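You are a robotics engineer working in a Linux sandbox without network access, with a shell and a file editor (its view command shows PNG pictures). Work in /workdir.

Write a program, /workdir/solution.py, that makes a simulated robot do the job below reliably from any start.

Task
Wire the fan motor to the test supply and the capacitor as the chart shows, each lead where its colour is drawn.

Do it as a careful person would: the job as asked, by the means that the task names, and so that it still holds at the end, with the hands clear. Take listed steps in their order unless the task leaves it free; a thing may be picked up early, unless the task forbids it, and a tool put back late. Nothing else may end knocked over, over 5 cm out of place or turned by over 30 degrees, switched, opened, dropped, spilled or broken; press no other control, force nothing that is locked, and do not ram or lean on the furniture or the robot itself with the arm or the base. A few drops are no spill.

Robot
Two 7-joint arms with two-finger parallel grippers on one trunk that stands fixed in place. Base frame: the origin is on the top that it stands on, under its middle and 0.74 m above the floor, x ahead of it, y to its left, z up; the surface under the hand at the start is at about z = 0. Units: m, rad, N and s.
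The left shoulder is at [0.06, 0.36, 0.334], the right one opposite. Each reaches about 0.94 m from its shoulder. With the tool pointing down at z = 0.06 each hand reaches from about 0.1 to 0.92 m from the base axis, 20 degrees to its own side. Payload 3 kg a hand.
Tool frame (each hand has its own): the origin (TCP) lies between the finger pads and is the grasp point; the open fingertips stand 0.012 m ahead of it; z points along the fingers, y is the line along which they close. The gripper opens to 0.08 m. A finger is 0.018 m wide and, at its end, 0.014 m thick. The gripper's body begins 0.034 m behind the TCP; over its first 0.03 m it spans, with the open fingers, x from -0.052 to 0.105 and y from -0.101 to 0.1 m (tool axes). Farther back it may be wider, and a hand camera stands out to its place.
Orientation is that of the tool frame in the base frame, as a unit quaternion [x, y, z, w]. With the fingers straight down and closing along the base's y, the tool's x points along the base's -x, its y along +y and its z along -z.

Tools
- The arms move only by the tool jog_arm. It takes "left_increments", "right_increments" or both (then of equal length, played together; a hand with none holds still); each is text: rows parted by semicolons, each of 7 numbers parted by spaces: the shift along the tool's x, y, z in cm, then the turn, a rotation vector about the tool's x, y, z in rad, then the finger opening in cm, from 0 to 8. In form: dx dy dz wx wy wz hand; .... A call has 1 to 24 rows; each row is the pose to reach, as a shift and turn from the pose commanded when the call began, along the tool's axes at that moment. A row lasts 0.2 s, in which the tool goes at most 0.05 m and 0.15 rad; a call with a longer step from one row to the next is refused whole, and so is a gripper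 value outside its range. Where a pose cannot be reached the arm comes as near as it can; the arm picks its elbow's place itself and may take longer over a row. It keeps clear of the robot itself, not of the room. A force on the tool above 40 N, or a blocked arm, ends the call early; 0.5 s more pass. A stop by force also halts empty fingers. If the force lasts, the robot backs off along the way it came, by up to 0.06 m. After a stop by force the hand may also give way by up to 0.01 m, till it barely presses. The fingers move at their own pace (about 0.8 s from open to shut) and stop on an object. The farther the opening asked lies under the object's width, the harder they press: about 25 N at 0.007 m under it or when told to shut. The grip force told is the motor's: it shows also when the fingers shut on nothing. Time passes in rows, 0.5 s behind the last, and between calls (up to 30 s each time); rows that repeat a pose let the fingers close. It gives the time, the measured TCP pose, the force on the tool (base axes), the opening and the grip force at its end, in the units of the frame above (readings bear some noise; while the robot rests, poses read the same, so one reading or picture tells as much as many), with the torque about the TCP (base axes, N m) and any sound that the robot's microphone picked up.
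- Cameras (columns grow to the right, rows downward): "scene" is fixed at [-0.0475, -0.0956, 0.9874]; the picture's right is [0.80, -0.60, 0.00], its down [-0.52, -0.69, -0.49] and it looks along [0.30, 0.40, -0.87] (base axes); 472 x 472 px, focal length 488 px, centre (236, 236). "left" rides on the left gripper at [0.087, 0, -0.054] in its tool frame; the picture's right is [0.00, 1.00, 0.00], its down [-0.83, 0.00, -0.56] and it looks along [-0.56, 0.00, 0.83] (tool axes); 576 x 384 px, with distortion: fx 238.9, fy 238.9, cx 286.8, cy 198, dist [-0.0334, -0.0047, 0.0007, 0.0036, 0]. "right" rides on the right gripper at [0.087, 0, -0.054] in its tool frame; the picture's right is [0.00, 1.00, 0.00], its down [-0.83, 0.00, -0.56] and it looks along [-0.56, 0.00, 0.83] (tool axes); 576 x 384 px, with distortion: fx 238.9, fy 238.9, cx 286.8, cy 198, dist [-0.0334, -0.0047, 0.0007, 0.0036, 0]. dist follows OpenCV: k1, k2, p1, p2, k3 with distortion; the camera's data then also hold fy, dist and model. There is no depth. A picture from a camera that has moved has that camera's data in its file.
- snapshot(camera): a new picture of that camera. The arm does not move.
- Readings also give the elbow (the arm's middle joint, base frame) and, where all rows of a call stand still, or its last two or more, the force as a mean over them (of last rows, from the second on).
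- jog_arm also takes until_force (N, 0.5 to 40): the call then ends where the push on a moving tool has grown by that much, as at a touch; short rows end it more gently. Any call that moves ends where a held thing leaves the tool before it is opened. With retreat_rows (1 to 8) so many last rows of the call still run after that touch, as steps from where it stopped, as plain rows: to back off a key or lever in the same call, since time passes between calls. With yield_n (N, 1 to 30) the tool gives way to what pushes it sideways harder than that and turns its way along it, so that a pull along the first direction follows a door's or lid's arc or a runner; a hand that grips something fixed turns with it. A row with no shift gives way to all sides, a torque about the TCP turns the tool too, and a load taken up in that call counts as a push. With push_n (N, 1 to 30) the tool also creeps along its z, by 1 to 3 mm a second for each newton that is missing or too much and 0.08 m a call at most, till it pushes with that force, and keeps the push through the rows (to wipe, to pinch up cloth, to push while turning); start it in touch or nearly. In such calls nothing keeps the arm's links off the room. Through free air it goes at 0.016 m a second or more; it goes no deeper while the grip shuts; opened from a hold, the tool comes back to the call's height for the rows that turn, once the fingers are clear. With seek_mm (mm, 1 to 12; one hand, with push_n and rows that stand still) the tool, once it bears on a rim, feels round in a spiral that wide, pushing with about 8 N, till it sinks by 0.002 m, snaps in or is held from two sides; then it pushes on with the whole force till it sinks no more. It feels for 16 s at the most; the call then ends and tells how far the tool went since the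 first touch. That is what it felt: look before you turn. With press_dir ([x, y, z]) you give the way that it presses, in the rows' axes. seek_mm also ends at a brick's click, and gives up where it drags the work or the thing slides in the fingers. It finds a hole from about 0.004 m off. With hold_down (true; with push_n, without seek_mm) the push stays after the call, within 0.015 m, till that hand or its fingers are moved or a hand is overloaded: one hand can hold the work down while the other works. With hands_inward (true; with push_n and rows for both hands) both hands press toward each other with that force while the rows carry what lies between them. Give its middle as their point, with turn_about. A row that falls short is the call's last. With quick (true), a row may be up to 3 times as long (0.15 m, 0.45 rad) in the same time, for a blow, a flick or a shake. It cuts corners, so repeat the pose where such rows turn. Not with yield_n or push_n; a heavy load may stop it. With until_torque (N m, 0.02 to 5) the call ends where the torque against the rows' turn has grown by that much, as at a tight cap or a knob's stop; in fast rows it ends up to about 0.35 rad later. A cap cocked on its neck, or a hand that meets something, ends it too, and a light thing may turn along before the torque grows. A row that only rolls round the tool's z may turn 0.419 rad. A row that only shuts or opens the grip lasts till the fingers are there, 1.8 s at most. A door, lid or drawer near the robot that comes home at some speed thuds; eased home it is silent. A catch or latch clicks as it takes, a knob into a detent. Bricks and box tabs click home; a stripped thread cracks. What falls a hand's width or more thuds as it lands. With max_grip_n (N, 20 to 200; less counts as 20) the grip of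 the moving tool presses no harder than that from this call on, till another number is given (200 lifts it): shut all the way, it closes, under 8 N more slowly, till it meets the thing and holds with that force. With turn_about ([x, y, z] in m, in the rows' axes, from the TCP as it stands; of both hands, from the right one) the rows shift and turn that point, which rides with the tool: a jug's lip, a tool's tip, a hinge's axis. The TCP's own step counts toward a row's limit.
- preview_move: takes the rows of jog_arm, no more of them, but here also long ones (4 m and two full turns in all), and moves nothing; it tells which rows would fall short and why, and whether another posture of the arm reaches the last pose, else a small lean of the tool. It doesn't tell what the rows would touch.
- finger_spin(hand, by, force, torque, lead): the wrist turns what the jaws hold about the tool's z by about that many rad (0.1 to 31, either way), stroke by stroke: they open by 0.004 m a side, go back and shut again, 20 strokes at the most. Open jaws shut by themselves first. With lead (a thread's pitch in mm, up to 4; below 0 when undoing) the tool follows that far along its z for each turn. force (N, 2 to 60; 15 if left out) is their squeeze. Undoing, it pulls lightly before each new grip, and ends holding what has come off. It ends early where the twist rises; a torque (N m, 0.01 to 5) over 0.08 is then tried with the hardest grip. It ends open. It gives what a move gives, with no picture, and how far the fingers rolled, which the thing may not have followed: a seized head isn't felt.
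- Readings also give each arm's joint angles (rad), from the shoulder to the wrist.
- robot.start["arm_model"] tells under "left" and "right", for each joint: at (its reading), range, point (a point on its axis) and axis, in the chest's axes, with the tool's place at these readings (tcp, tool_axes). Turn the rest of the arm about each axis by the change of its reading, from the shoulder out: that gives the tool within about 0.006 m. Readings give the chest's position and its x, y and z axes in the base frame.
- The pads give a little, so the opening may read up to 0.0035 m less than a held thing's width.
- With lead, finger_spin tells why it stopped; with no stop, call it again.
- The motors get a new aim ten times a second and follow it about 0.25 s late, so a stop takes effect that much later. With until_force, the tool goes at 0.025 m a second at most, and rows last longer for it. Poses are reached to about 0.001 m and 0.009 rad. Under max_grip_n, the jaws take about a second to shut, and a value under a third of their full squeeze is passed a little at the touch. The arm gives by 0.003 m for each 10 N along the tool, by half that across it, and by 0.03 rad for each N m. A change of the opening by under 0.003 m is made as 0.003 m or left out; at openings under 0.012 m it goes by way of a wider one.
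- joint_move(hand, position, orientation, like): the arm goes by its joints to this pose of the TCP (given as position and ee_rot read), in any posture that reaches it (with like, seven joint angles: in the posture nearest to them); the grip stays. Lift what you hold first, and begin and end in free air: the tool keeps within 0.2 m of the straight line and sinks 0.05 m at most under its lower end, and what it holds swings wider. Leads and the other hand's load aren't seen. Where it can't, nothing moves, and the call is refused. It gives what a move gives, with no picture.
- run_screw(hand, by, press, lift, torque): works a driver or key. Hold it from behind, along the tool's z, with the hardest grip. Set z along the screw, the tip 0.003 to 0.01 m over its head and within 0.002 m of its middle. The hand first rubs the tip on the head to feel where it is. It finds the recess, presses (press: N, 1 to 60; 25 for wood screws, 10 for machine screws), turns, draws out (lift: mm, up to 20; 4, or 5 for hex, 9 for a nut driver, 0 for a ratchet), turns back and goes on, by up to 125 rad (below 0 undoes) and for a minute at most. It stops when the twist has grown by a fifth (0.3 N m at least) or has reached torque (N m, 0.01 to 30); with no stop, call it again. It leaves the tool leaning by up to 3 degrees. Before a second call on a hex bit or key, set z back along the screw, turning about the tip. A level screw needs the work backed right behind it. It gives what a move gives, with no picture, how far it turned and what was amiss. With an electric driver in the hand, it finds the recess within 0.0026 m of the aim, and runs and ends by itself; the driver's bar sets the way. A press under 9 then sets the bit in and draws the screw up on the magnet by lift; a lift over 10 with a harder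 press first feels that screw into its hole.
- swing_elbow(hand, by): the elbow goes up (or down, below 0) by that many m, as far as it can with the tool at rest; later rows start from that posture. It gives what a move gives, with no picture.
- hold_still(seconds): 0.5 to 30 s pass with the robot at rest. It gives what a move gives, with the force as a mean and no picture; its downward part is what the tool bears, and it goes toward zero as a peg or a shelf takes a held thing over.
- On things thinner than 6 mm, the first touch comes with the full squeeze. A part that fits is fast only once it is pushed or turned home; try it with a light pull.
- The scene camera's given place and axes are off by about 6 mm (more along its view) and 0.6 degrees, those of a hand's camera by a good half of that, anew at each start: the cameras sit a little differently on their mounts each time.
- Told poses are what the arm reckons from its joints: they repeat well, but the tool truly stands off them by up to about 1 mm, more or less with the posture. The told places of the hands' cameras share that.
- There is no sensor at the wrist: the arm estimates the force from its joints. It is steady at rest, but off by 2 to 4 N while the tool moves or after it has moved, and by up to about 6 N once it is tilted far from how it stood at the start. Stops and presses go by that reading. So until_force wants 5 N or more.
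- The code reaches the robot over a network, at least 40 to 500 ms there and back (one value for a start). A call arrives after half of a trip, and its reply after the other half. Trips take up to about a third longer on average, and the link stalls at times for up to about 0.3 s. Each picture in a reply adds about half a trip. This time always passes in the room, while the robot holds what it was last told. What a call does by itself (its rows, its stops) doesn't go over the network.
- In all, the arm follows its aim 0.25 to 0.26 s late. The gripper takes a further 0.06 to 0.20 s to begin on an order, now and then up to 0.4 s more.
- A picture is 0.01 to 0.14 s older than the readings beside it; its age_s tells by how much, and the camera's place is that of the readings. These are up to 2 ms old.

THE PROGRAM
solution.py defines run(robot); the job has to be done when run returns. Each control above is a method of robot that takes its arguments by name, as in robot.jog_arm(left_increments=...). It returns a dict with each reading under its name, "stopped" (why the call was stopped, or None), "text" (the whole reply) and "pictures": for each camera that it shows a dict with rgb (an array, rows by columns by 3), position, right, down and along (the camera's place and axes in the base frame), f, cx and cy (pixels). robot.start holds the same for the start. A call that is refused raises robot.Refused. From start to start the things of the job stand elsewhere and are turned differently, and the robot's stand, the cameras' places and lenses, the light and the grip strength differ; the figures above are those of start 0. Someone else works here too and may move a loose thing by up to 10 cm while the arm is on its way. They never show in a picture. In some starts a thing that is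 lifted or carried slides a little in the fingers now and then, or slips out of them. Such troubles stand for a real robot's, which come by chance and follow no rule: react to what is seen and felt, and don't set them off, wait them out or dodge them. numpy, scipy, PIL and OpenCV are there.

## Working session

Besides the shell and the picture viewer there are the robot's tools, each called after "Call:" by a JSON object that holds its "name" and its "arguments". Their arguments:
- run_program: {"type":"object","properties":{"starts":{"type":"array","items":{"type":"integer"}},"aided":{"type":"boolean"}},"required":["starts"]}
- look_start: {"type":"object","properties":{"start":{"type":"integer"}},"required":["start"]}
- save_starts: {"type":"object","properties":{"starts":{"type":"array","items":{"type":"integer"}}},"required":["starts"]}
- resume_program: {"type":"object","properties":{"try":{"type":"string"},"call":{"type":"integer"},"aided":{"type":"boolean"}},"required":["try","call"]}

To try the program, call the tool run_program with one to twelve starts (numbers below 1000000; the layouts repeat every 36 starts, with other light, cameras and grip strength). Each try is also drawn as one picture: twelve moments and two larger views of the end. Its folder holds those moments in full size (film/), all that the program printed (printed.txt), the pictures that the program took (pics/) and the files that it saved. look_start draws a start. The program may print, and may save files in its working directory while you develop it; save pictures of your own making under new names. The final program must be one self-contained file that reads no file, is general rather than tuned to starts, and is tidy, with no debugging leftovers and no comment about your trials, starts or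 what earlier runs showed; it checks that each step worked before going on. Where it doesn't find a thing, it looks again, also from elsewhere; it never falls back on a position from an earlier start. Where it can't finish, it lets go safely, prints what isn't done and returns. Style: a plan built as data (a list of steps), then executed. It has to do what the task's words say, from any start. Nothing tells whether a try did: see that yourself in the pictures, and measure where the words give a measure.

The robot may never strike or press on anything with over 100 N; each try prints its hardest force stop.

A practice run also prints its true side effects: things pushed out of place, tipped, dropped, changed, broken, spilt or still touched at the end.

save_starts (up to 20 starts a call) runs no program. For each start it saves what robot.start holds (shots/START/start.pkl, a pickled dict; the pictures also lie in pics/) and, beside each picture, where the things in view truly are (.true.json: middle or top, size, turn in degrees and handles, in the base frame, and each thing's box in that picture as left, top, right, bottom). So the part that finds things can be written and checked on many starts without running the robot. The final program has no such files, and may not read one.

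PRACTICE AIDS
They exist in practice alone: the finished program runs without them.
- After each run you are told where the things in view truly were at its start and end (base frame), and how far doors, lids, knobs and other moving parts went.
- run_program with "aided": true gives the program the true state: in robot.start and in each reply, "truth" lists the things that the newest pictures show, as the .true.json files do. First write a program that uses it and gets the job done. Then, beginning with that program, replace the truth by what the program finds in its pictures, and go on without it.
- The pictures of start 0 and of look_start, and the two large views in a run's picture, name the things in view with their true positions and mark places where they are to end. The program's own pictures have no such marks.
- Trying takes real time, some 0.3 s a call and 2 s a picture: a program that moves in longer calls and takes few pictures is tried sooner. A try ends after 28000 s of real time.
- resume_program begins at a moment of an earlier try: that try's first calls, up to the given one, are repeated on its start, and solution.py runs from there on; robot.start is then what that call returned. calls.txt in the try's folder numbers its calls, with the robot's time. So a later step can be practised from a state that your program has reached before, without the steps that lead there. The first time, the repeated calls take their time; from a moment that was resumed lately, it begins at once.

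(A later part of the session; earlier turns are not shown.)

```bash
cd /workdir; cat src/plan.py src/task.py
```

```text
# ---------------------------------------------------------------- planning

# A way to hold a lead: with the camera over the cable (flip 0) or over the pin (flip 1), the fingers leaning toward the
# pin by pitch, so far back from the plug's front, their tips reaching so far below its axis. A hold on the cable has a
# site: its spot (x, y, yaw) in the plug's frame.
Hold = namedtuple("Hold", "flip pitch back dip site", defaults=[None])
# A way to take or set a plug: the tool's poses on the way in, the fingers' opening, postures for the first pose, their
# costs, and the frames that the plug is to pass before.
Way = namedtuple("Way", "hand hold plug poses opening postures costs via", defaults=[()])
# A way to take a plug, a way to set it, and the postures from above the plug to before its goal.
Route = namedtuple("Route", "take put path cost")

PLUG_HOLDS = [Hold(flip, np.radians(pitch), back, 0.004)
              for flip, pitches in ((0, (0, 5, 10, 18, 25, 31)), (1, (0, 6, 12, 20, 35)))
              for pitch in pitches for back in (0.012, 0.016, 0.02, 0.024)]
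MOVE_HOLDS = [Hold(flip, np.radians(pitch), back, 0.004)
              for flip, pitches in ((0, (-40, -20, 0, 20)), (1, (-15, 0, 20, 40))) for pitch in pitches for back in (0.012, 0.022)]
CABLE_HOLDS = [Hold(flip, np.radians(pitch), 0.0, 0.0058) for flip in (0, 1) for pitch in (0, 15, -15)]
SKEWS = (0.0, -0.55, 0.55)
WIDE, OPEN, AJAR = 0.034, 0.026, 0.02
HOVER, LOW, HANGING = 0.06, 0.035, 0.43
# What a plug passes on its way to a socket: x and y from that socket's panel, height, and yaw in degrees.
# A lead's first plug is lifted till the lead hangs free; it comes down to the motor so that the lead is laid out behind it.
FROM_RIGHT = ((-0.045, -0.52, HANGING, 90), (-0.045, -0.45, 0.33, 90), (-0.04, -0.35, 0.19, 75), (-0.025, -0.27, 0.1, 15),
              (-0.025, -0.19, 0.08, 0))
FROM_LEFT = ((-0.04, 0.37, HANGING, -60), (-0.025, 0.16, 0.11, 0))
# The second plug first feeds the slack in between the capacitor and the motor, where it is off the left arm's foot.
FEEDING = ((-0.12, -0.055, 0.035, 260), (-0.09, 0, 0.06, 270), (-0.05, 0.03, 0.07, 315))
TO_SUPPLY = ((-0.03, 0.09, 0.08, 0),)
# Beside which panel a lead is put aside: where it is lifted to, and where its plug is laid.
ASIDE = {CAPACITOR: ((0.09, -0.25, HANGING, 60), (0.22, -0.11, HALF, 60)), SUPPLY: ((0.09, 0.22, HANGING, -60), (0.23, 0.14, HALF, -60))}
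LANES = grid(np.arange(-0.08, 0.6, 0.02), np.arange(-0.14, 1.0, 0.02), [0.0])
STAGES = grid(np.arange(0.02, 0.45, 0.025), np.arange(-0.04, 0.92, 0.025), np.arange(-4, 5) * PI / 6)
STAGE_OUTLINE = np.array([(PIN, 0), (-BODY / 2, 0), (-BODY - BOOT, 0), (-0.08, 0)])


def grasp(frame, hold):
    """The tool's pose that holds a plug."""
    origin, axes = frame
    if hold.site:
        origin, axes = origin + axes @ [*hold.site[:2], 0], axes @ turn(2, hold.site[2])
    rise = 0.012 * np.cos(hold.pitch) + 0.009 * abs(np.sin(hold.pitch)) - hold.dip
    return (origin + axes @ [-hold.back - rise * np.tan(hold.pitch), 0, rise],
            axes @ turn(1, -hold.pitch) @ DOWN @ turn(2, PI * hold.flip))


def held_frame(pose, hold):
    """The frame of a plug that the tool holds."""
    position, axes = grasp((np.zeros(3), np.eye(3)), hold)
    return pose[0] - pose[1] @ axes.T @ position, pose[1] @ axes.T


def tightness(own, room):
    """A cost for small gaps between the tool and the robot or the room."""
    return 2 * np.exp(-own.clip(0) / 0.008) + 2 * np.exp(-room.clip(0) / 0.004) + BARRED * ((own < 0) | (room < 0.0005))


class Planner:
    """Finds routes for the plugs. It shuns the tool's poses at which something has gone wrong."""

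    def __init__(self, body, bench):
        self.body, self.bench = body, bench
        self.failures = []
        self.lanes = None

    def doubt(self, pose):
        return sum(4 * np.exp(-(norm(pose[0] - position) / 0.025) ** 2 - (angle_between(pose[1], axes) / 0.3) ** 2)
                   for position, axes in self.failures)

    def way(self, hand, hold, plug, poses, opening, cost):
        body = self.body
        with body.alone(hand):
            q = body.postures(hand, poses[0])
            if not len(q):
                return []
            paths, lost = body.track(hand, q, [between(a, b, share) for a, b in zip(poses, poses[1:]) for share in (0, 0.5, 1)])
            costs = body.strain(hand, paths.reshape(-1, 7)).reshape(len(q), -1).max(1) + BARRED * lost
        costs += cost + (hand == "right") + self.doubt(poses[-1])
        return [Way(hand, hold, plug, poses, opening, q[costs < BARRED], costs[costs < BARRED])] if costs.min() < BARRED else []

    def station(self, panel, x, y, z, yaw):
        return np.r_[self.bench.panels[panel] + (x, y), z], turn(2, np.radians(yaw))

    def approach(self, socket):
        """The frames that a plug is to pass on its way to a socket."""
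        panel, partner = PANEL_OF[socket], self.bench.partner(socket)
        stations = {SUPPLY: TO_SUPPLY, CAPACITOR: FEEDING, MOTOR: FROM_LEFT if PANEL_OF[partner] == SUPPLY else FROM_RIGHT}[panel]
        if panel == MOTOR and partner in self.bench.seated:
            stations = stations[-1:]
        return [self.station(panel, *station) for station in stations]

    def ways_to_socket(self, socket):
        """The best ways to push a plug into a socket, a few for each kind of hold."""
        self.bench.set_clutter()
        options = [(hold, roll, gap) for hold in PLUG_HOLDS for roll in np.radians(np.arange(-40, 41, 10)) for gap in (0.004, 0.011)]
        paths = []
        for hold, roll, gap in options:
            home = grasp((self.bench.mouth(socket), turn(0, roll)), hold)
            before = shifted(home, -(PIN + gap) * EX)
            paths.append([shifted(before, 0.035 * EZ), before, home])
        costs = tightness(*self.body.tool_clearance(sum(paths, []), AJAR)).reshape(-1, 3).max(1)
        costs += [0.5 * abs(roll) + 0.8 * (gap < 0.005) + 30 * abs(hold.back - 0.016) for hold, roll, gap in options]
        ways, tried = [], set()
        for i in np.argsort(costs)[:(costs < BARRED).sum()]:
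            hold, roll, _ = options[i]
            for hand in HANDS:
                if (hand, hold[:2], roll) not in tried and sum((way.hand, way.hold[:2]) == (hand, hold[:2]) for way in ways) < 2:
                    tried.add((hand, hold[:2], roll))
                    ways += [way._replace(via=self.approach(socket)) for way in self.way(hand, hold, None, paths[i], AJAR, costs[i])]
        return ways

    def snag(self, plug, pose, opening):
        """A cost for cables that lie where the fingers come down."""
        across = pose[1][:2, 1]
        cost = 0
        for lead in self.bench.loose:
            along, aside = np.abs((lead.cable[:, :2] - pose[0][:2]) @ [[-across[1], across[0]], across]).T
            cost += 3 * ((along < 0.015) & (aside < opening / 2 + 0.016) & (aside >= 0.008 * (lead.colour == plug.colour))).any()
        return cost

    def ways_to_plug(self, plug, grips, skews=(0.0,)):
        """The ways to take a plug off the bench, or to lay it there, with the given pairs of hand and hold.
        Fingers that come down askew turn the plug as they shut."""
        ways = []
        for (hand, hold), skew in product(grips, skews):
            pose = grasp(lying(plug.spot), hold._replace(back=0, site=(-hold.back, 0, skew)) if skew else hold)
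            opening = WIDE if skew else OPEN
            starts = (shifted(pose, HOVER * EZ), withdrawn(pose, HOVER))
            own, room = self.body.tool_clearance([between(start, pose, share) for start in starts for share in (0, 0.5, 1)], opening)
            costs = tightness(own, room - 0.002).reshape(2, 3).max(1) + (0, 0.3) + 4 * abs(skew) + self.snag(plug, pose, opening)
            if costs.min() < BARRED:
                ways += self.way(hand, hold, plug, [starts[costs.argmin()], pose], opening, costs.min())
        return ways

    def ways_to_move(self, plug):
        """The ways to take a plug that is only to be laid elsewhere: by its body, or by the cable near it."""
        self.bench.set_clutter(plug)
        ways = self.ways_to_plug(plug, [(hand, hold) for hand in HANDS for hold in MOVE_HOLDS], SKEWS)
        self.bench.set_clutter()
        sites = 0
        for count, spot in list(enumerate(plug.cable))[1:-1:2]:
            site = (*(spot - plug.spot)[:2] @ turn(2, plug.spot[2])[:2, :2], spot[2] - plug.spot[2])
            found = self.ways_to_plug(plug, [(hand, hold._replace(site=site)) for hand in HANDS for hold in CABLE_HOLDS])
            ways += [way._replace(costs=way.costs + 2.5 + 0.4 * count + 2 * abs(way.hold.pitch)) for way in found]
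            sites += bool(found)
            if sites == 3:
                break
        return sorted(ways, key=lambda way: way.costs.min())

    def leeway(self, plug, hold):
        """The gaps that a carried plug must keep: to the room, and the slack in its lead."""
        origin, axes = held_frame((np.zeros(3), np.eye(3)), hold)
        ends = np.array([origin + axes[:, 0] * x for x in (PIN, 0, -BODY - BOOT)])
        anchor = self.bench.anchor(plug.colour)

        def spare(positions, frames):
            points = positions[:, None] + ends @ np.swapaxes(frames, 1, 2)
            slack = TETHER + 0.05 - norm(points[:, 2] - (points[:, 2] if anchor is None else anchor))
            return np.c_[self.body.room(points), slack]
        return spare

    def lane(self, begin, end):
        """Points on the bench between two places that lead round the panels' front, so that a cable stays free."""
        if self.lanes is None:
            supply, motor, capacitor = np.c_[self.bench.panels, np.zeros(3)]
            blocks = [Box((0, -0.055, -1), (1, 0.055, 1), panel) for panel in (supply, capacitor)]
            blocks += [Box((0, -0.085, -1), (1, 0.1, 1), motor), Box((-1, -0.06, -1), (0.09, 0.06, 1)),
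                       Box((-1, -0.09, -1), (0.09, 0.09, 1), self.body.arms["left"].shoulder)]
            toll = 1 + 8 * np.exp(-np.min([block.distance(LANES) for block in blocks], 0) / 0.02)
            lengths = gaps(LANES, LANES)
            self.lanes = lengths * (lengths < 0.046) * (toll + toll[:, None])
        first, last = gaps(np.array([begin, end]), LANES).argmin(1)
        previous, nodes = dijkstra(self.lanes, indices=last, return_predecessors=True)[1], [first]
        while nodes[-1] != last:
            nodes.append(previous[nodes[-1]])
        points = np.vstack([begin, LANES[nodes[1:-1]], end]) * [1, 1, 0]
        points[1:-1] = (points[:-2] + 2 * points[1:-1] + points[2:]) / 4
        return points

    def carrying(self, begin, via, end, hold):
        """The tool's poses as it carries a plug from one pose to another: along a lane, and on through the given frames."""
        first, second, *rest = [held_frame(begin, hold), *via, held_frame(end, hold)]
        points = self.lane(first[0], second[0])
        lengths = np.r_[0, np.cumsum(norm(np.diff(points, axis=0)) + 1e-6)]
        frames = [first]
        for point, share in zip(points[1:-1], lengths[1:] / lengths[-1]):
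            origin, axes = between(first, second, share)
            frames.append((point + max(origin[2], LOW) * EZ, axes))
        frames += [second] + rest
        effort = np.cumsum([0] + [norm(b[0] - a[0]) / 0.03 + angle_between(a[1], b[1]) / 0.2 for a, b in zip(frames, frames[1:])])
        marks = np.interp(np.linspace(0, effort[-1], int(effort[-1]) + 3), effort, np.linspace(0, len(frames) - 1.000001, len(frames)))
        return [grasp(between(*frames[int(mark):int(mark) + 2], mark % 1), hold) for mark in marks]

    def join(self, take, put):
        """The route by a way to take a plug and a way to set it."""
        body, hand = self.body, take.hand
        self.bench.set_clutter(take.plug)
        carried = self.carrying(between(*take.poses, 0.55), put.via, between(*put.poses[:2], 0.55 if put.plug else 0.2), take.hold)
        poses = take.poses + carried + put.poses[1:] + put.poses[:1]
        free = np.pad(np.ones(len(carried) - 2, bool), (3, len(put.poses) + 1))
        with body.alone(hand):
            path, cost = body.ease(hand, poses, free, self.leeway(take.plug, take.hold))
        path = np.vstack([path[0], path[2:2 + len(carried)]])
        print("DBG   route", take.plug.colour, take.plug.spot.round(3), hand, take.hold.flip, round(np.degrees(take.hold.pitch)), take.hold.back, take.hold.site and np.round(take.hold.site, 2), "cost", round(take.costs.min(), 1), round(put.costs.min(), 1), round(cost, 1), len(path))
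        return Route(take, put, path, cost + take.costs.min() + put.costs.min() + 0.1 * body.effort(hand, path[0]))

    def route(self, takes, puts, count=10):
        """The best route by some ways to take a plug and some to set it, or None."""
        pairs = [(take, put) for take in takes for put in puts if take[:2] == put[:2]]
        costs = np.array([(take.costs[:, None] + put.costs + 0.7 * norm(take.postures[:, None] - put.postures)).min()
                          for take, put in pairs])
        best = None
        for _ in range(min(count, len(pairs))):
            take, put = pairs[costs.argmin()]
            if best and costs.min() > best.cost - 1:
                break
            costs[costs.argmin()] = np.inf
            route = self.join(take, put)
            alike = [way.hand == take.hand and angle_between(way.poses[1][1], take.poses[1][1]) < 0.3 for way, _ in pairs]
            costs += np.multiply(alike, 0.7 if route.cost < BARRED else 2)
            if route.cost < (best.cost if best else BARRED):
                best = route
        return best

    def route_to_socket(self, plug, puts):
        self.bench.set_clutter(plug)
        return self.route(self.ways_to_plug(plug, {put[:2] for put in puts}, SKEWS), puts)

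    def stages(self, plug, puts):
        """Open spots to which a plug can be moved and from which it can be taken to its socket, the nearest first."""
        body, bench = self.body, self.bench
        bench.set_clutter(plug)
        facing = np.arctan2(*puts[0].via[0][1][1::-1, 0])
        spots, anchor = STAGES + [0, 0, facing], bench.anchor(plug.colour)
        outline = place(spots, STAGE_OUTLINE)
        strewn = np.vstack([np.zeros((1, 3))] + [np.vstack([lead.cable, middle_of(lead.spot)]) for lead in bench.loose
                                                 if lead.colour != plug.colour])
        free = np.min([body.room(outline, -1.0).min(1), gaps(outline[..., :2], strewn[:, :2])[:, :3].min((1, 2)),
                       norm(outline - body.arms["left"].shoulder * [1, 1, 0]).min(1) - 0.12, outline[..., 0].min(1) + 0.03], 0)
        shift, spin = norm(spots[:, :2] - plug.spot[:2]), np.abs(STAGES[:, 2] - wrap(plug.spot[2] - facing))
        costs = 12 * shift + (0.8 if anchor is None else 2) * spin + 0.3 * np.abs(STAGES[:, 2]) + 5 * np.exp(-free.clip(0) / 0.025)
        costs += 0.5 * len(self.failures) * body.random.random(len(spots)) + BARRED * ((shift < 0.03) | (spin > 3))
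        if anchor is not None:
            costs += BARRED * (np.abs(norm(outline[:, 2] - anchor) - 0.2) > TETHER - 0.2)
        tried, holds = [], {put.hold for put in puts}
        for spot in spots[np.argsort(costs)[:min((costs < BARRED).sum(), 1500)]]:
            if any(norm(spot[:2] - old[:2]) < 0.06 and abs(wrap(spot[2] - old[2])) < 0.6 for old in tried):
                continue
            bench.set_clutter(plug)
            own, room = body.tool_clearance([grasp(lying(spot), hold) for hold in holds], 2 * OPEN)
            if np.minimum(own - 0.02, room - 0.01).max() > 0:
                tried.append(spot)
                yield plug._replace(spot=spot, cable=plug.cable[:0])

    def route_to_stage(self, plug, puts):
        """A route that lays a plug where it can be taken for one of the ways to its socket."""
        takes = self.ways_to_move(plug)[:14]
        for stage in islice(self.stages(plug, puts), 12 if takes else 0):
            lays = self.ways_to_plug(stage, {take[:2] for take in takes})
            if lays and self.route(self.ways_to_plug(stage, {put[:2] for put in puts}), puts, 2):
                route = self.route(takes, lays, 3)
                if route:
                    return route
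        return None

    def route_aside(self, plug, panel):
        """A route that takes a whole lead out of the way."""
        takes = self.ways_to_move(plug)[:20]
        lifted, (x, y, _, yaw) = ASIDE[panel]
        spot = np.r_[self.bench.panels[panel] + (x, y), np.radians(yaw)]
        lays = self.ways_to_plug(plug._replace(spot=spot, cable=plug.cable[:0]), {take[:2] for take in takes})
        return self.route(takes, [lay._replace(via=[self.station(panel, *lifted)]) for lay in lays])


# ---------------------------------------------------------------- the job

Step = namedtuple("Step", "action socket")
TRIES = 8
PATIENCE = 3000  # seconds after which nothing new is begun


class Job:
    def __init__(self, robot):
        self.body = Body(robot)
        self.bench = Bench(self.body)
        self.planner = Planner(self.body, self.bench)
        self.held, self.leading = None, False
        self.offset = np.zeros(3)

    def aim(self, way):
        """Looks at what is to be taken from close by; gives the pose that takes it."""
        bench, hold, (colour, spot, _, _) = self.bench, way.hold, way.plug
        view = bench.picture(way.hand)
        bench.note(way.hand, view)
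        if hold.site:
            expected = np.r_[place(spot, np.array([hold.site]))[0, :2], spot[2] + hold.site[2]]
            found, sure = fit_cable(view, colour_maps(view)[colour], expected)
        else:
            expected = spot
            found, sure = fit_plug(view, colour_maps(view), colour, middle_of(spot)[:2], spot[2] + np.arange(-3, 4) * 0.12, 0.014)
            bench.set_clutter(min(bench.plugs(colour), key=lambda seen: norm(seen.spot[:2] - found[:2]), default=None))
        print("DBG aim", ((found - expected) * [1000, 1000, 57]).round(1), round(sure, 2))
        if sure < 0.45:
            bench.loose = [plug for plug in bench.loose if plug is not way.plug]
            raise Trouble(f"the {colour} lead is not where it was")
        (position, axes), spin = way.poses[1], turn(2, found[2] - expected[2])
        return lying(found)[0] + spin @ (position - lying(expected)[0]), spin @ axes

    def take(self, route):
        """Takes a plug or its cable off the bench."""
        body, bench, way = self.body, self.bench, route.take
        hand, colour = way.hand, way.plug.colour
        bench.set_clutter()
        body.go(hand, route.path[0])
        body.grip(hand, way.opening)
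        pose = self.aim(way)
        above = shifted(pose, 0.35 * (way.poses[0][0] - way.poses[1][0]))
        own, room = body.tool_clearance([above, pose], way.opening)
        if min(own.min(), room.min()) < -0.002:
            raise Trouble(f"there is no room to take the {colour} lead")
        bench.taken += 1
        if body.glide(hand, above):
            body.glide(hand, pose, step=0.005, until_force=12)
        self.offset = (body.pose(hand)[0] - pose[0]) @ pose[1]
        if norm(self.offset) > 0.0045:
            print("DBG down", (self.offset * 1000).round(1), body.state[hand + "_ft_force"], body.state["stopped"])
            body.glide(hand, way.poses[0], until_force=30)
            raise Trouble(f"the fingers did not get down to the {colour} lead")
        body.grip(hand, 0)
        self.held = route
        DEBUG(self, "grip")
        self.check_grip()

    def holding(self):
        way = self.held.take
        width = self.body.width(way.hand)
        return 0.001 < width < 0.007 if way.hold.site else 0.0105 < width < 0.0185

    def check_grip(self):
        if not self.holding():
            print("DBG width", self.body.width(self.held.take.hand))
            raise Trouble(f"the fingers do not hold the {self.held.take.plug.colour} lead")

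    def carry(self, path):
        self.body.sweep(self.held.take.hand, path, 18)
        self.check_grip()

    def release(self, away):
        hand = self.held.take.hand
        self.body.grip(hand, AJAR)
        self.held = None
        self.body.glide(hand, away, until_force=25)

    def lay(self, way):
        """Lays what is held on the bench, and looks how it came to lie."""
        bench, plug = self.bench, self.held.take.plug
        if self.body.glide(way.hand, between(*way.poses, 0.7)):
            self.body.glide(way.hand, between(*way.poses, 0.98), step=0.005, until_force=10)
        bench.moved[plug.colour] = way.plug.spot, self.leading
        bench.loose = [known for known in bench.loose if known is not plug] + [way.plug]
        self.release(way.poses[0])
        bench.note(way.hand, bench.picture(way.hand))

    def push_in(self, socket, way):
        """Feels for the socket's hole with a light push, then pushes the plug home."""
        body, hand = self.body, way.hand
        gate, before, home = (shifted(pose, pose[1] @ self.offset) for pose in way.poses)
        if not (body.glide(hand, before, step=0.005, until_force=12) or body.glide(hand, before, until_force=12)):
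            print("DBG before", ((body.pose(hand)[0] - before[0]) * 1000).round(1), body.state[hand + "_ft_force"], (body.state["stopped"] or "")[28:70])
            body.glide(hand, gate, until_force=25)
            raise Trouble(f"the hand did not get before {socket}")
        DEBUG(self, "before")
        heard = body.jog(hand, [body.pose(hand)] * 3, push_n=12, seek_mm=4, press_dir=(EX @ body.pose(hand)[1]).tolist())["text"]
        print("DBG seek", socket, ((body.pose(hand)[0] - home[0]) * 1000).round(1), "snap" in heard, body.state[hand + "_ft_force"], (body.state["stopped"] or "")[28:70])
        for force in (28, 35, 35):
            body.glide(hand, shifted(body.pose(hand), ((home[0] - body.pose(hand)[0])[0] + 0.014) * EX), step=0.002, until_force=force)
            heard += body.state["text"]
            print("DBG push", socket, ((body.pose(hand)[0] - home[0]) * 1000).round(1), "snap" in heard, body.state[hand + "_ft_force"], (body.state["stopped"] or "")[28:70])
            if "snap" in heard:
                break
        if "snap" not in heard:
            body.glide(hand, before, gate, step=0.005, until_force=35)
            raise Trouble(f"the plug did not snap into {socket}")
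        self.bench.seated.add(socket)
        body.glide(hand, shifted(body.pose(hand), -0.002 * EX))
        self.release(shifted(body.pose(hand), gate[0] - before[0] - 0.008 * EX))

    def let_go(self):
        """Lays what the hand still holds back where it came from, or else on what is under it."""
        body, (way, _, path, _) = self.body, self.held
        try:
            self.check_grip()
            passed = norm(body.arms[way.hand].pose(path)[0] - body.pose(way.hand)[0]).argmin()
            self.carry(path[max(passed, 1):0:-1])
            self.lay(way)
        except Trouble:
            pose = body.pose(way.hand)
            if self.holding():
                body.glide(way.hand, shifted(pose, (0.02 - pose[0][2]) * EZ), step=0.005, until_force=10)
            self.release(shifted(pose, max(0.075 - pose[0][2], 0) * EZ))

    def move(self, route, socket=None):
        """Takes a plug along a route; a pose at which that goes wrong is shunned from then on."""
        bench, plug = self.bench, route.take.plug
        at_stake, self.leading = route.take, bench.leads_the_way(plug)
        try:
            self.take(route)
            at_stake = route.put
            if route.put.via:
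                bench.loose = [known for known in bench.loose if known.colour != plug.colour]
                bench.moved.pop(plug.colour, None)
            self.carry(route.path[1:])
            if route.put.plug:
                self.lay(route.put)
            else:
                self.push_in(socket, route.put)
        except Trouble:
            self.planner.failures.append(at_stake.poses[-1])
            if self.held:
                self.let_go()
            raise

    def loose_plugs(self, socket):
        """The plugs that may go into a socket, the one that should first."""
        return sorted(self.bench.search(self.bench.chart[socket]), key=self.bench.leads_the_way, reverse=True)

    def put_aside(self, socket):
        """Gets this socket's lead off the strip before the panels, where another lead is to be laid out first."""
        plugs = self.loose_plugs(socket)
        face = self.bench.panels[MOTOR, 0]
        if self.bench.partner(socket) in self.bench.seated or all(plug.spot[0] > face - 0.02 and (plug.cable[:, 0] > face - 0.08).all() for plug in plugs):
            return True
        routes = (self.planner.route_aside(plug, PANEL_OF[self.bench.partner(socket)]) for plug in plugs)
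        route = next(filter(None, routes), None)
        if route:
            self.move(route)
        return True

    def plug_in(self, socket):
        """Seats a plug of the charted colour; one that lies awkwardly is first moved into the open."""
        bench, planner = self.bench, self.planner
        puts = planner.ways_to_socket(socket)
        if not puts:
            print(f"no hand can get at {socket}")
            return True
        plugs = self.loose_plugs(socket)
        fit = bench.due(plugs[0].colour) == 1 or bench.leads_the_way(plugs[0]) or len(planner.failures) > 3
        route = planner.route_to_socket(plugs[0], puts) if fit else None
        route = route or next(filter(None, (planner.route_to_stage(plug, puts) for plug in plugs)), None)
        if not route:
            bench.taken += 1
            raise Trouble(f"there is no way to take the {plugs[0].colour} lead to {socket}")
        self.move(route, socket)
        return socket in bench.seated

    def work_off(self, step):
        self.planner.failures = []
        for _ in range(TRIES):
            if step.socket in self.bench.seated or self.body.state["time_s"] > PATIENCE:
                return
            try:
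                if step.action(self, step.socket):
                    return
            except Trouble as why:
                print(why)

    def stand_clear(self):
        with suppress(Trouble, Stuck):
            if self.held:
                self.let_go()
        for hand in HANDS:
            with suppress(Trouble, Stuck):
                self.body.park(hand)


def make_plan(bench):
    """Lead by lead, the motor's end first; of two leads on one side the later one is put aside before."""
    plan = []
    for first, second in (("LINK", "START"), ("COMMON", "MAIN")):
        plan.append(Step(Job.put_aside, second))
        plan += [Step(Job.plug_in, end) for socket in (first, second) for end in (socket, bench.partner(socket))]
    return plan


def run(robot):
    job = Job(robot)
    bench = job.bench
    try:
        bench.survey()
        bench.read_chart()
        DEBUG(job, "survey")
        for _ in range(2):
            for step in make_plan(bench):
                job.work_off(step)
            bench.inspect()
            if bench.seated == set(NAMES):
                break
    except (Trouble, Stuck) as why:
        print(why)
    job.stand_clear()
    DEBUG(job, "end")
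    missing = [socket for socket in NAMES if socket not in bench.seated]
    print("Not wired: " + ", ".join(missing) if missing else "All four leads are plugged in as the chart shows.")
```

```bash
cd /workdir; cat src/bench.py src/leads.py; cat my/debug.py my/build.py my/sol_dev.py my/lg2.sh
```

```text
# ---------------------------------------------------------------- looking round

CAMERA = np.array([0.087, 0, -0.054])
CAMERA_DROP = np.radians(56)  # how far the camera looks down when the fingers point straight down
# Where the panels and the chart may stand, until they are found.
PANEL_AREA = [Box((0.2, 0.12, 0), (0.45, 0.76, 0.135)),
              Box((0, 0.17, -0.07), (0.3, 0.71, 0), (0.36, 0, 0.14), turn(1, -np.radians(68))),
              Box((-2, 0.98, 0), (2, 2, 2)), Box((0.15, -0.9, 0), (0.9, -0.08, 0.15)), Box((0.35, -0.9, 0), (0.9, -0.05, 0.27))]
# Places from which to look for the sockets, and where to aim.
SOCKET_VIEWS = (((0.05, 0.68, 0.18), (0.25, 0.58, 0.04)), ((0.06, 0.6, 0.15), (0.25, 0.53, 0.04)),
                ((0.11, 0.13, 0.2), (0.25, 0.25, 0.04)), ((0.08, 0.16, 0.16), (0.25, 0.27, 0.04)),
                ((0.02, 0.72, 0.14), (0.25, 0.64, 0.04)), ((0.1, 0.08, 0.15), (0.25, 0.22, 0.04)),
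                ((0.03, 0.57, 0.2), (0.25, 0.5, 0.04)))
SPOTS = grid(np.arange(-0.08, 0.6, 0.025), np.arange(-0.14, 1.0, 0.025), [HALF])
TETHER = 0.31  # how far apart the boots of a lead's plugs may be taken

# A loose plug: its spot (x, y, yaw), spots along its cable, and how often a lead had been taken when it was seen.
Plug = namedtuple("Plug", "colour spot cable seen")


def camera_pose(eye, yaw, drop, roll=0.0):
    """The tool's pose that puts its camera at the eye, looking along yaw and down by drop."""
    axes = turn(2, yaw) @ turn(1, drop) @ turn(0, roll) @ turn(1, -CAMERA_DROP) @ DOWN
    return eye - axes @ CAMERA, axes


def poses_to_see(eye, target):
    """Tool poses that show the target from about the eye, the truest first."""
    outward = np.sign(eye[1] - 0.36)
    poses = []
    for shift in ((0, 0, 0), (0, 0, 0.02), (0, 0.02 * outward, 0), (0, 0.03 * outward, 0.03), (-0.03, 0.03 * outward, 0.05)):
        place_of_eye = np.add(eye, shift)
        x, y, z = unit(target - place_of_eye)
        poses += [camera_pose(place_of_eye, np.arctan2(y, x), np.arcsin(-z) + tip, roll)
                  for tip in (0, 0.2, -0.2) for roll in (0, 0.3, -0.3)]
    return poses


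def in_sight(pose, points):
    """How well a hand's camera shows points on the bench, from 0 to 1, if nothing stands between."""
    eye = pose[0] + pose[1] @ CAMERA
    ahead, side, up = ((points - eye) @ pose[1] @ DOWN @ turn(1, CAMERA_DROP)).T
    framed = (np.abs(side) < 1.05 * ahead) & (up > -0.68 * ahead) & (up < 0.25 * ahead)
    return framed * ramp(norm(points - eye), 0.5, 0.2) * ramp(unit(eye - points)[:, 2], 0.55, 0.9)


def lying(spot):
    """The frame of a plug on the bench: at the front of its body, x along the pin."""
    return np.r_[spot[:2], HALF], turn(2, spot[2])


class Bench:
    """What is known of the bench, and the ways to find out more."""

    def __init__(self, body):
        self.body = body
        self.mounts = {hand: np.zeros(6) for hand in HANDS}
        self.views = [(hand, View(body.state["pictures"][hand])) for hand in HANDS]
        self.sightings = []
        self.panels = None
        self.chart = None
        self.loose = []
        self.taken = 0
        self.moved = {}
        self.seated = set()
        self.outlooks = []
        body.furniture = PANEL_AREA

    def mouth(self, socket):
        return socket_places(self.panels)[NAMES.index(socket)]

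    def partner(self, socket):
        """The socket at the other end of the same lead."""
        return next(name for name in NAMES if name != socket and self.chart[name] == self.chart[socket])

    def anchor(self, colour):
        """The boot of the plug of this colour that is already seated, if there is one."""
        return next((self.mouth(s) - (BODY + BOOT) * EX for s in self.seated if self.chart[s] == colour), None)

    def plugs(self, colour):
        return [plug for plug in self.loose if plug.colour == colour]

    def due(self, colour):
        """How many plugs of a colour must still lie loose."""
        return 2 - sum(self.chart[socket] == colour for socket in self.seated)

    def leads_the_way(self, plug):
        """Whether this is the plug for the motor: the one from which its lead curled to the left before it was moved."""
        mates = [mate.spot for mate in self.plugs(plug.colour) if mate is not plug]
        if plug.colour not in self.moved:
            return (np.reshape(mates or plug.cable, (-1, 3)) - plug.spot).sum(0) @ heading(plug.spot[2] + PI / 2) > 0
        spot, leading = self.moved[plug.colour]
        return leading == (norm((plug.spot - spot)[:2]) < min([norm((mate - spot)[:2]) for mate in mates] or [0.08]))

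    def set_clutter(self, target=None):
        """Counts all plugs but the target as obstacles."""
        self.body.clutter = (
            [Box((-BODY - BOOT - 0.01, -0.008, -0.012), (0, 0.008, 0.008), self.mouth(socket)) for socket in self.seated]
            + [Box((-BODY - BOOT / 2, -HALF, -HALF), (0, HALF, HALF), *lying(plug.spot)) for plug in self.loose if plug is not target])

    def picture(self, hand):
        return View(self.body.robot.snapshot(camera=hand)["pictures"][hand], self.mounts[hand])

    def look(self, hand, poses):
        """A picture from the first of the poses that the hand can get to, or None."""
        body = self.body
        body.park(other(hand))
        own, room = body.tool_clearance(poses, body.width(hand))
        choices = (body.postures(hand, poses[i]) for i in np.flatnonzero((own > 0.014) & (room > 0.012))[:40])
        for q in islice(filter(len, choices), 4):
            try:
                body.go(hand, q[(body.effort(hand, q) + body.strain(hand, q)).argmin()])
                return self.picture(hand)
            except Trouble as why:
                print(why)
        return None

    def survey(self):
        """Finds the sockets, and with their help how the cameras sit on the hands."""
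        body, rings, pads = self.body, np.zeros((0, 3)), []
        for hand in HANDS:
            body.grip(hand, 0.03)
        body.park("right")
        pads += self.pads("right", self.picture("right"))
        for count, (eye, target) in enumerate(SOCKET_VIEWS, 1):
            view = self.look("left", poses_to_see(eye, target))
            if view is None:
                continue
            self.views.append(("left", view))
            pads += self.pads("left", view)
            rings = np.vstack([rings] + [ring[0] for ring in find_rings(view, (0.15, 0.08), (0.36, 0.8))])
            if count < 4 or len(rings) < 4:
                continue
            panels = match_panels(rings)[0]
            for _ in range(3):
                sockets = [(hand, view, *seen) for hand, view in self.views[2:] for seen in sight_sockets(view, panels)]
                panels, mounts = adjust(sockets + pads, panels)
            if np.bincount([PANEL[seen[2]] for seen in sockets], minlength=3).min() >= 3:
                self.panels, self.mounts, body.furniture = panels, mounts, furniture(panels)
                for hand, view in self.views:
                    view.correct(mounts[hand])
                return
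        raise Trouble("the sockets were not found")

    def pads(self, hand, view):
        return [(hand, view, *seen) for seen in sight_pads(view, *self.body.pose(hand), self.body.width(hand))]

    def read_chart(self):
        origin, axes = easel_frame(self.panels)
        dots = origin + 0.18 * axes[:, 0]
        for shift in ((-0.24, 0, 0.08), (-0.2, -0.05, 0.14), (-0.2, 0.05, 0.14), (-0.26, -0.08, 0.0)):
            view = self.look("left", poses_to_see(dots + shift, dots + 0.04 * EZ))
            self.chart = view and read_chart(view, self.panels)
            if self.chart:
                return
        raise Trouble("the chart could not be read")

    def hidden(self, hand, view, points):
        """Which points lie behind furniture, seated plugs or the robot."""
        body = self.body
        balls = np.vstack([body.arms[hand].balls(body.joints(hand), body.width(hand))[0], body.resting[other(hand)]])
        radii = np.tile(RADII + 0.003 * FINGER, 2)
        keep = norm(balls - view.position) > radii + 0.025
        offsets, rays = balls[keep] - view.position, unit(points - view.position)
        along = np.clip(rays @ offsets.T, 0, norm(points - view.position)[:, None])
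        behind = (norm(offsets - along[..., None] * rays[:, None]) < radii[keep]).any(1)
        seated = [Box((-BODY - BOOT, -HALF, -HALF), (0, HALF, HALF), self.mouth(socket)) for socket in self.seated]
        return behind | np.any([box.hides(view.position, points) for box in body.furniture + POLE_BASE + [POLE] + seated], 0)

    def note(self, hand, view, least=0.6):
        """Takes note of the loose plugs in a picture; tells how well it shows each spot of the bench."""
        def hidden(points):
            return self.hidden(hand, view, points) | (norm(points - view.position) > 0.5)

        def shown(points):
            return in_sight(self.body.pose(hand), points) * ~hidden(points)

        maps, loose = colour_maps(view), []
        for colour in filter(self.due, COLOURS):
            known = self.plugs(colour)
            for spot, _ in find_plugs(view, maps, colour, hidden, least)[:self.due(colour)]:
                cable = trace_cable(view, maps[colour], spot)
                for same in [plug for plug in known if norm(middle_of(plug.spot) - middle_of(spot)) < 0.02]:
                    known = [plug for plug in known if plug is not same]
                    if same.seen == self.taken and len(same.cable) > len(cable) + 2:
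                        cable = same.cable
                loose.append(Plug(colour, spot, cable, self.taken))
            known = [plug for plug in known if shown(middle_of(plug.spot)[None])[0] < 0.2]
            loose += known[:self.due(colour) - sum(plug.colour == colour for plug in loose)]
        self.loose = loose
        self.set_clutter()
        return shown(SPOTS)

    def inspect(self):
        """Looks at the sockets again; one that shows no plug of its colour is no longer counted as wired."""
        matches = {}
        for eye, target in SOCKET_VIEWS:
            near = [socket for socket in self.seated if norm(self.mouth(socket) - target) < 0.2 and matches.get(socket, 0) < 0.4]
            view = near and self.look("left", poses_to_see(eye, target))
            for socket in near if view else ():
                points = self.mouth(socket) + grid(np.linspace(-0.024, -0.006, 4), (-0.003, 0.003), [HALF + 0.001])
                values = view.sample(colour_maps(view)[self.chart[socket]], points - 0.001 * EZ)[~self.hidden("left", view, points)]
                if len(values) > 4 and np.isfinite(values).all():
                    matches[socket] = max(matches.get(socket, 0), values.mean())
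        print("DBG inspect", {k: round(float(v), 2) for k, v in matches.items()})
        self.seated -= {socket for socket, match in matches.items() if match < 0.15}

    def list_outlooks(self):
        """Poses from which the left hand can look down on the bench, with what each of them shows."""
        foot = self.body.arms["left"].shoulder * [1, 1, 0]
        screens = self.body.furniture + POLE_BASE + [POLE, Box((-0.07, -0.07, 0), (0.07, 0.07, 0.4), foot)]
        for eye in grid(np.arange(0.02, 0.5, 0.09), np.arange(0, 0.95, 0.09), (0.2, 0.3)):
            clear = ~np.any([box.hides(eye, SPOTS) for box in screens], 0)
            poses = [camera_pose(eye, yaw, drop) for yaw in np.arange(8) * PI / 4 for drop in (1.15, 1.55)]
            own, room = self.body.tool_clearance(poses, 0.03)
            self.outlooks += [(pose, in_sight(pose, SPOTS) * clear) for pose, free in zip(poses, (own > 0.03) & (room > 0.02)) if free]

    def search(self, colour):
        """The loose plugs of a colour as they lie now. Looks where they most likely are, from a new place each time."""
        def fresh():
            return [plug for plug in self.plugs(colour) if plug.seen == self.taken]

        if not self.outlooks:
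            self.list_outlooks()
        anchor = self.anchor(colour)
        ends = [self.mouth(socket) * [1, 1.5, 1] - 0.22 * EY for socket in NAMES
                if self.chart[socket] == colour and PANEL_OF[socket] != MOTOR]
        hints = np.array([plug.spot[:2] for plug in self.plugs(colour)] + [end[:2] for end in ends])
        weight = 0.03 + np.exp(-gaps(SPOTS[:, :2], hints) ** 2 / 0.02).sum(1)
        if anchor is not None:
            weight *= norm(SPOTS - anchor) < TETHER + 0.1
        outlooks = self.outlooks
        for count in range(10):
            if len(fresh()) >= (self.due(colour) if count < 2 else 1):
                break
            outlooks = sorted(outlooks, key=lambda outlook: -outlook[1] @ weight)
            view = self.look("left", [pose for pose, _ in outlooks])
            if view is None:
                break
            outlooks = [outlook for outlook in outlooks if norm(outlook[0][0] + outlook[0][1] @ CAMERA - view.position) > 0.04]
            weight = weight * (1 - 0.9 * ramp(self.note("left", view, 0.6 if count < 3 else 0.48), 0, 0.4))
        if not fresh():
            raise Trouble(f"no loose {colour} plug was found")
        return fresh()


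# ---------------------------------------------------------------- leads

COLOURS = ("red", "black", "yellow", "blue")
PIN, BODY, BOOT, HALF, CABLE = 0.018, 0.028, 0.014, 0.0065, 0.003
BENCH = np.array([[-0.1, -0.16], [0.62, 1.0]])

# The outline of a plug's body, pin along x: points (x, y), their outward normals and their weights.
OUTLINE = np.array([(-x, s * HALF, 0, s, 1) for x in np.linspace(0.003, BODY - 0.003, 6) for s in (-1, 1)]
                   + [(0, y, 1, 0, 1.5) for y in (-0.004, 0, 0.004)]
                   + [(-BODY, y, -1, 0, 1) for y in (-0.006, 0.006)])


def ramp(value, low, high):
    return np.clip((value - low) / (high - low), 0, 1)


def on_bench(points):
    return ((points[..., :2] > BENCH[0]) & (points[..., :2] < BENCH[1])).all(-1)


def tints(view):
    """Log brightness, redness and blueness of each pixel."""
    rgb = cv2.GaussianBlur(view.rgb, (0, 0), 0.6) + 4
    return np.log(np.stack([rgb.sum(-1), rgb[..., 0] / rgb[..., 1], rgb[..., 2] / rgb[..., 1]], -1))


def colour_maps(view):
    """How much each pixel looks like each lead, judged against the bench's wood; "light" is its brightness."""
    tint = tints(view)
    pixels = np.stack(np.meshgrid(np.arange(0, tint.shape[1], 6), np.arange(0, tint.shape[0], 6)), -1)
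    sparse = tint[::6, ::6]
    wood = (on_bench(view.on_plane(pixels, np.zeros(3), EZ)) & (view.rays(pixels)[..., 2] < -0.3)
            & (np.abs(sparse[..., 1] - sparse[..., 2] - 0.55) < 0.3))
    light, red, blue = np.moveaxis(tint - np.median(sparse[wood] if wood.any() else sparse[0], 0), -1, 0)
    cold = blue - red
    maps = {"red": ramp(red + np.minimum(blue, 0), 0.2, 0.7),
            "yellow": ramp((-blue - np.maximum(red, 0)) + 0.8 * ramp(light, 0.3, 0.7) * ramp(-blue - red, -0.05, 0.15), 0.25, 0.9),
            "blue": ramp(cold, 0.6, 1.2),
            "black": ramp(cold, 0.08, 0.36) * ramp(cold, 0.95, 0.7) * ramp(light, 0.6, 0.2),
            "light": light}
    return {name: image.astype(np.float32) for name, image in maps.items()}


def place(spots, points):
    """Points given in a plug's frame, for plugs that lie at spots (x, y, yaw)."""
    cos, sin = np.cos(spots[..., 2:]), np.sin(spots[..., 2:])
    x, y = spots[..., :1] + cos * points[:, 0] - sin * points[:, 1], spots[..., 1:2] + sin * points[:, 0] + cos * points[:, 1]
    return np.stack([x, y, np.full_like(x, HALF)], -1)


def outline_match(view, image, spots, blur):
    """For plugs at the spots: how well a colour ends at each point of their outlines."""
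    edge = place(spots, OUTLINE)
    normal = place(spots, OUTLINE[:, :2] + OUTLINE[:, 2:4]) - edge
    edge[..., 2] -= HALF * np.sign(np.einsum("...i,...i", normal, view.position - edge))
    return sum(view.sample(image, edge - normal * d, 0.0) - view.sample(image, edge + normal * d, 1.0)
               for d in (blur, 2 * blur)) / 2


def pin_match(view, light, image, spots):
    """How much a bright pin, not a coloured cable, stands out before plugs at the spots."""
    points = place(spots, grid((0.006, 0.009, 0.012, 0.015), (-0.0045, -0.0012, 0, 0.0012, 0.0045)))
    bright, coloured = (view.sample(values, points, 0.0).reshape(spots.shape[:-1] + (4, 5)) for values in (light, image))
    shine = np.tanh(2 * (bright[..., 1:4].mean(-1) - (bright[..., 0] + bright[..., 4]) / 2).clip(0))
    return (shine - 1.5 * ramp(coloured.mean(-1), 0.25, 0.55)).mean(-1)


def fit_plug(view, maps, colour, middle, yaws=np.arange(48) * PI / 24, reach=0.002):
    """The spot of the plug whose body lies about the middle, and how sure that is."""
    blur = max(0.001, 0.9 * norm(view.position - np.r_[middle, 0]) / view.focal[0])
    boot = np.array([(-BODY - 0.004, 0), (-BODY - 0.008, 0), (-BODY - 0.012, 0)])

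    def matches(spots, blur):
        return (outline_match(view, maps[colour], spots, blur), pin_match(view, maps["light"], maps[colour], spots),
                view.sample(maps[colour], place(spots, boot), 0.0).mean(-1))

    def best(spots, blur):
        outline, pin, tail = matches(spots, blur)
        return spots[(np.average(outline, 1, OUTLINE[:, 4]) + 0.3 * pin + 0.3 * tail).argmax()]

    x, y, yaw = grid(np.arange(-0.009, 0.01, 0.003) + BODY / 2, np.arange(-reach, reach + 0.001, 0.002), yaws).T
    spot = best(np.c_[middle + x[:, None] * np.c_[np.cos(yaw), np.sin(yaw)] + y[:, None] * np.c_[-np.sin(yaw), np.cos(yaw)], yaw],
                max(blur, 0.0015))
    for size in (1, 0.5, 0.5, 0.25, 0.12):
        spot = best(spot + grid(*[np.arange(-2, 3)] * 3) * [0.0012, 0.0012, 0.06] * size, blur)
    outline, pin, tail = matches(spot, blur)
    sides = min(outline[OUTLINE[:, 3] == side].mean() for side in (-1, 1))
    return spot, 0.5 * sides + 0.25 * (outline[OUTLINE[:, 2] == 1].mean() + pin + tail) - 0.1


def find_plugs(view, maps, colour, hidden, least=0.5):
    """The spots (x, y, yaw) of the plugs of a colour that lie on the bench, surest first."""
    x, y = np.meshgrid(np.arange(*BENCH[:, 0], 0.002), np.arange(*BENCH[:, 1], 0.002), indexing="ij")
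    points = np.stack([x, y, np.full_like(x, HALF)], -1)
    image = (view.sample(maps[colour], points, 0.0) * (unit(view.position - points)[..., 2] > 0.58)).astype(np.float32)
    thick = cv2.GaussianBlur(image, (0, 0), 2) - 0.7 * cv2.GaussianBlur(image, (0, 0), 7)
    peaks = np.argwhere((thick == ndimage.maximum_filter(thick, 9)) & (thick > 0.15))
    peaks = sorted(peaks[~hidden(points[peaks[:, 0], peaks[:, 1]])], key=lambda peak: -thick[tuple(peak)])
    plugs = []
    for spot, sure in sorted((fit_plug(view, maps, colour, points[i, j, :2]) for i, j in peaks[:12]), key=lambda fit: -fit[1]):
        if sure > least and all(norm(middle_of(spot) - middle_of(known)) > 0.012 for known, _ in plugs):
            plugs.append((spot, sure))
    return plugs


def middle_of(spot):
    return place(spot, np.array([(-BODY / 2, 0)]))[0]


def cable_match(view, image, spots):
    """How well a cable shows at the spots (x, y, yaw), running along their yaw."""
    points = place(spots, grid((-0.004, 0, 0.004), (-0.006, 0, 0.006))) - (HALF - CABLE) * EZ
    values = view.sample(image, points, 0.0).reshape(spots.shape[:-1] + (3, 3))
    return (values[..., 1] - (values[..., 0] + values[..., 2]) / 2).mean(-1)


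def trace_cable(view, image, spot):
    """Spots a centimetre apart along the cable that leaves a plug's boot, as far as it shows; they point to the plug."""
    trails = np.r_[place(spot, np.array([(-BODY - BOOT, 0)]))[0, :2], spot[2]][None, None]
    scores, bends = np.zeros((1, 1)), np.linspace(-0.45, 0.45, 13)
    for _ in range(28):
        last = np.repeat(trails[:, -1], len(bends), 0)
        bend = np.tile(bends, len(trails))
        way = last[:, 2] + bend / 2
        steps = last + np.c_[-0.01 * np.cos(way), -0.01 * np.sin(way), bend]
        total = np.repeat(scores[:, -1], len(bends)) + cable_match(view, image, steps) - 0.09 - 0.6 * bend ** 2
        order = np.argsort(-total)
        kept = order[np.sort(np.unique(np.round(steps[order] / [0.0012, 0.0012, 0.1]), axis=0, return_index=True)[1])[:60]]
        trails = np.concatenate([trails[kept // len(bends)], steps[kept, None]], 1)
        scores = np.c_[scores[kept // len(bends)], total[kept]]
    best, end = np.unravel_index(scores.argmax(), scores.shape)
    return trails[best, 1:end + 1]


def fit_cable(view, image, spot):
    """The spot on a cable that is nearest to the given one, and how sure that is."""
    side, bend = grid(np.arange(-0.02, 0.021, 0.001), np.arange(-0.5, 0.51, 0.05)).T
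    spots = spot + np.c_[-side * np.sin(spot[2]), side * np.cos(spot[2]), bend]
    along = np.c_[np.cos(spots[:, 2]), np.sin(spots[:, 2]), 0 * side]
    match = np.mean([cable_match(view, image, spots + along * step) for step in (-0.012, 0, 0.012)], 0)
    best = (match - 8 * np.abs(side) - 0.1 * np.abs(bend)).argmax()
    return spots[best], 1.5 * match[best]
import json,builtins
_log=open('log.txt','w')
def LOG(*a): builtins.print(*a,file=_log,flush=True)
def print(*a,**k):
    LOG(*a)
    if not str(a[0]).startswith('DBG'): builtins.print(*a,**k)
def DEBUG(job,tag):
    b=job.body; be=job.bench
    if tag=='survey':
        LOG('panels',be.panels.round(4).tolist(),'mounts',{h:(m*1000).round(1).tolist() for h,m in be.mounts.items()},'t',b.state['time_s'],''.join(c[0] for c in be.chart.values()))
        json.dump({'panels':be.panels.tolist(),'mounts':{h:m.tolist() for h,m in be.mounts.items()}},open('cal.json','w'))
    if tag in('grip','before') and 'truth' in b.robot.start:
        hand,colour,hold=job.held.take.hand,job.held.take.plug.colour,job.held.take.hold
        r=b.robot.snapshot(camera=hand); p,a=b.pose(hand); p0,a0=grasp((np.zeros(3),np.eye(3)),hold); F=a@a0.T; o=p-F@p0
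        T=[t for t in r['truth'] if t['name']==colour+' plug']
        if T:
            t=min(T,key=lambda t:norm(np.array(t['centre'])-p))
            LOG('  ',tag,'inhand',((np.array(t['centre'])-o)@F*1000+[12,0,0]).round(1),'tilt',t.get('tilt'),'w',b.width(hand),'t',b.state['time_s'])
        else: LOG('  ',tag,'no truth')
    if tag=='end': LOG('end',b.state['time_s'],sorted(be.seated))
import pickle
_pic=Bench.picture; _count=[0]
def _picture(self,hand):
    r=self.body.robot.snapshot(camera=hand); _count[0]+=1
    if self.panels is not None:
        pickle.dump(dict(hand=hand,pic=r['pictures'][hand],truth=r.get('truth'),state={k:v for k,v in self.body.state.items() if k not in('pictures','truth')},seated=set(self.seated),loose=[tuple(p) for p in self.loose],taken=self.taken,mounts=self.mounts,panels=self.panels,resting=self.body.resting),open(f'snap{_count[0]:02d}.pkl','wb'))
    return View(r['pictures'][hand],self.mounts[hand])
Bench.picture=_picture
_note=Bench.note
def _n(self,hand,view,least=0.6):
    o=_note(self,hand,view,least); LOG('DBG note',_count[0],' '.join(f'{p.colour[:3]}({p.spot[0]:.3f},{p.spot[1]:.3f},{np.degrees(wrap(p.spot[2])):.0f}){len(p.cable)}' for p in self.loose if p.seen==self.taken)); return o
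Bench.note=_n
_take=Job.take
def _t(self,route):
    w=route.take; h=w.hold; p=route.put.plug; f=lambda s:f'({s[0]:.3f},{s[1]:.3f},{np.degrees(wrap(s[2])):.0f})'
    LOG(f"GO {w.plug.colour}{f(w.plug.spot)} {w.hand[0]}{h.flip}/{np.degrees(h.pitch):.0f}",'cable%.0f'%(100*np.hypot(*h.site[:2])) if h.site else 'skew' if w.opening==WIDE else '','->',f(p.spot) if p else 'socket',f"cost {route.cost:.1f} t {self.body.state['time_s']:.0f} snap {_count[0]}")
    return _take(self,route)
Job.take=_t
PATIENCE=1700
import re,ast
HEAD='''"""Wires the fan motor to the test supply and the capacitor as the chart shows.

The hand cameras find the sockets, read the chart and find the loose plugs. A plan of steps then seats the plugs one by
one. Each is taken, carried on a route that lays its lead clear of the robot, and pushed in until it snaps.
"""
'''
s=''.join(open(f'/workdir/src/{f}.py').read() for f in ('core','motion','vision','leads','panels','bench','plan','task'))
s=''.join(l for l in s.splitlines(True) if 'DBG' not in l and 'DEBUG(' not in l)
s=HEAD+s; ast.parse(s); open('/workdir/my/final.py','w').write(s); print(len(s.splitlines()),'lines; longest',max(map(len,s.splitlines())))
for f in ('src/core','src/motion','src/vision','src/leads','src/panels','src/bench','src/plan','src/task','my/debug'): exec(compile(open(f'/workdir/{f}.py').read(),f,'exec'))
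#!/bin/bash
# very compact log
for d in /workdir/runs/$1; do echo "== $d"; grep -v "DBG   route\|DBG sweep.*None$\|DBG refused\|swing off\|^panels\|DBG note\|DBG aim\|inspect" $d/log.txt | sed 's/DBG //;s/stopped in row//;s/(\(left\|right\) hand): the force on the tool//;s/the commanded.*//;s/inhand//;s/  */ /g;s/ )\?: it sank.*/ sank/;s/ d\?)\?: the force on.*//;s/ w 0.012[0-9]//;s/ tilt 90//;s/ t [0-9]*\.[0-9]$//;s/-> socket/S/' | cut -c1-${2:-110} | awk '/^GO|^the|^end|^noway/{printf "\n%s", $0; next}{printf " |%s", $0}'; echo; done
```

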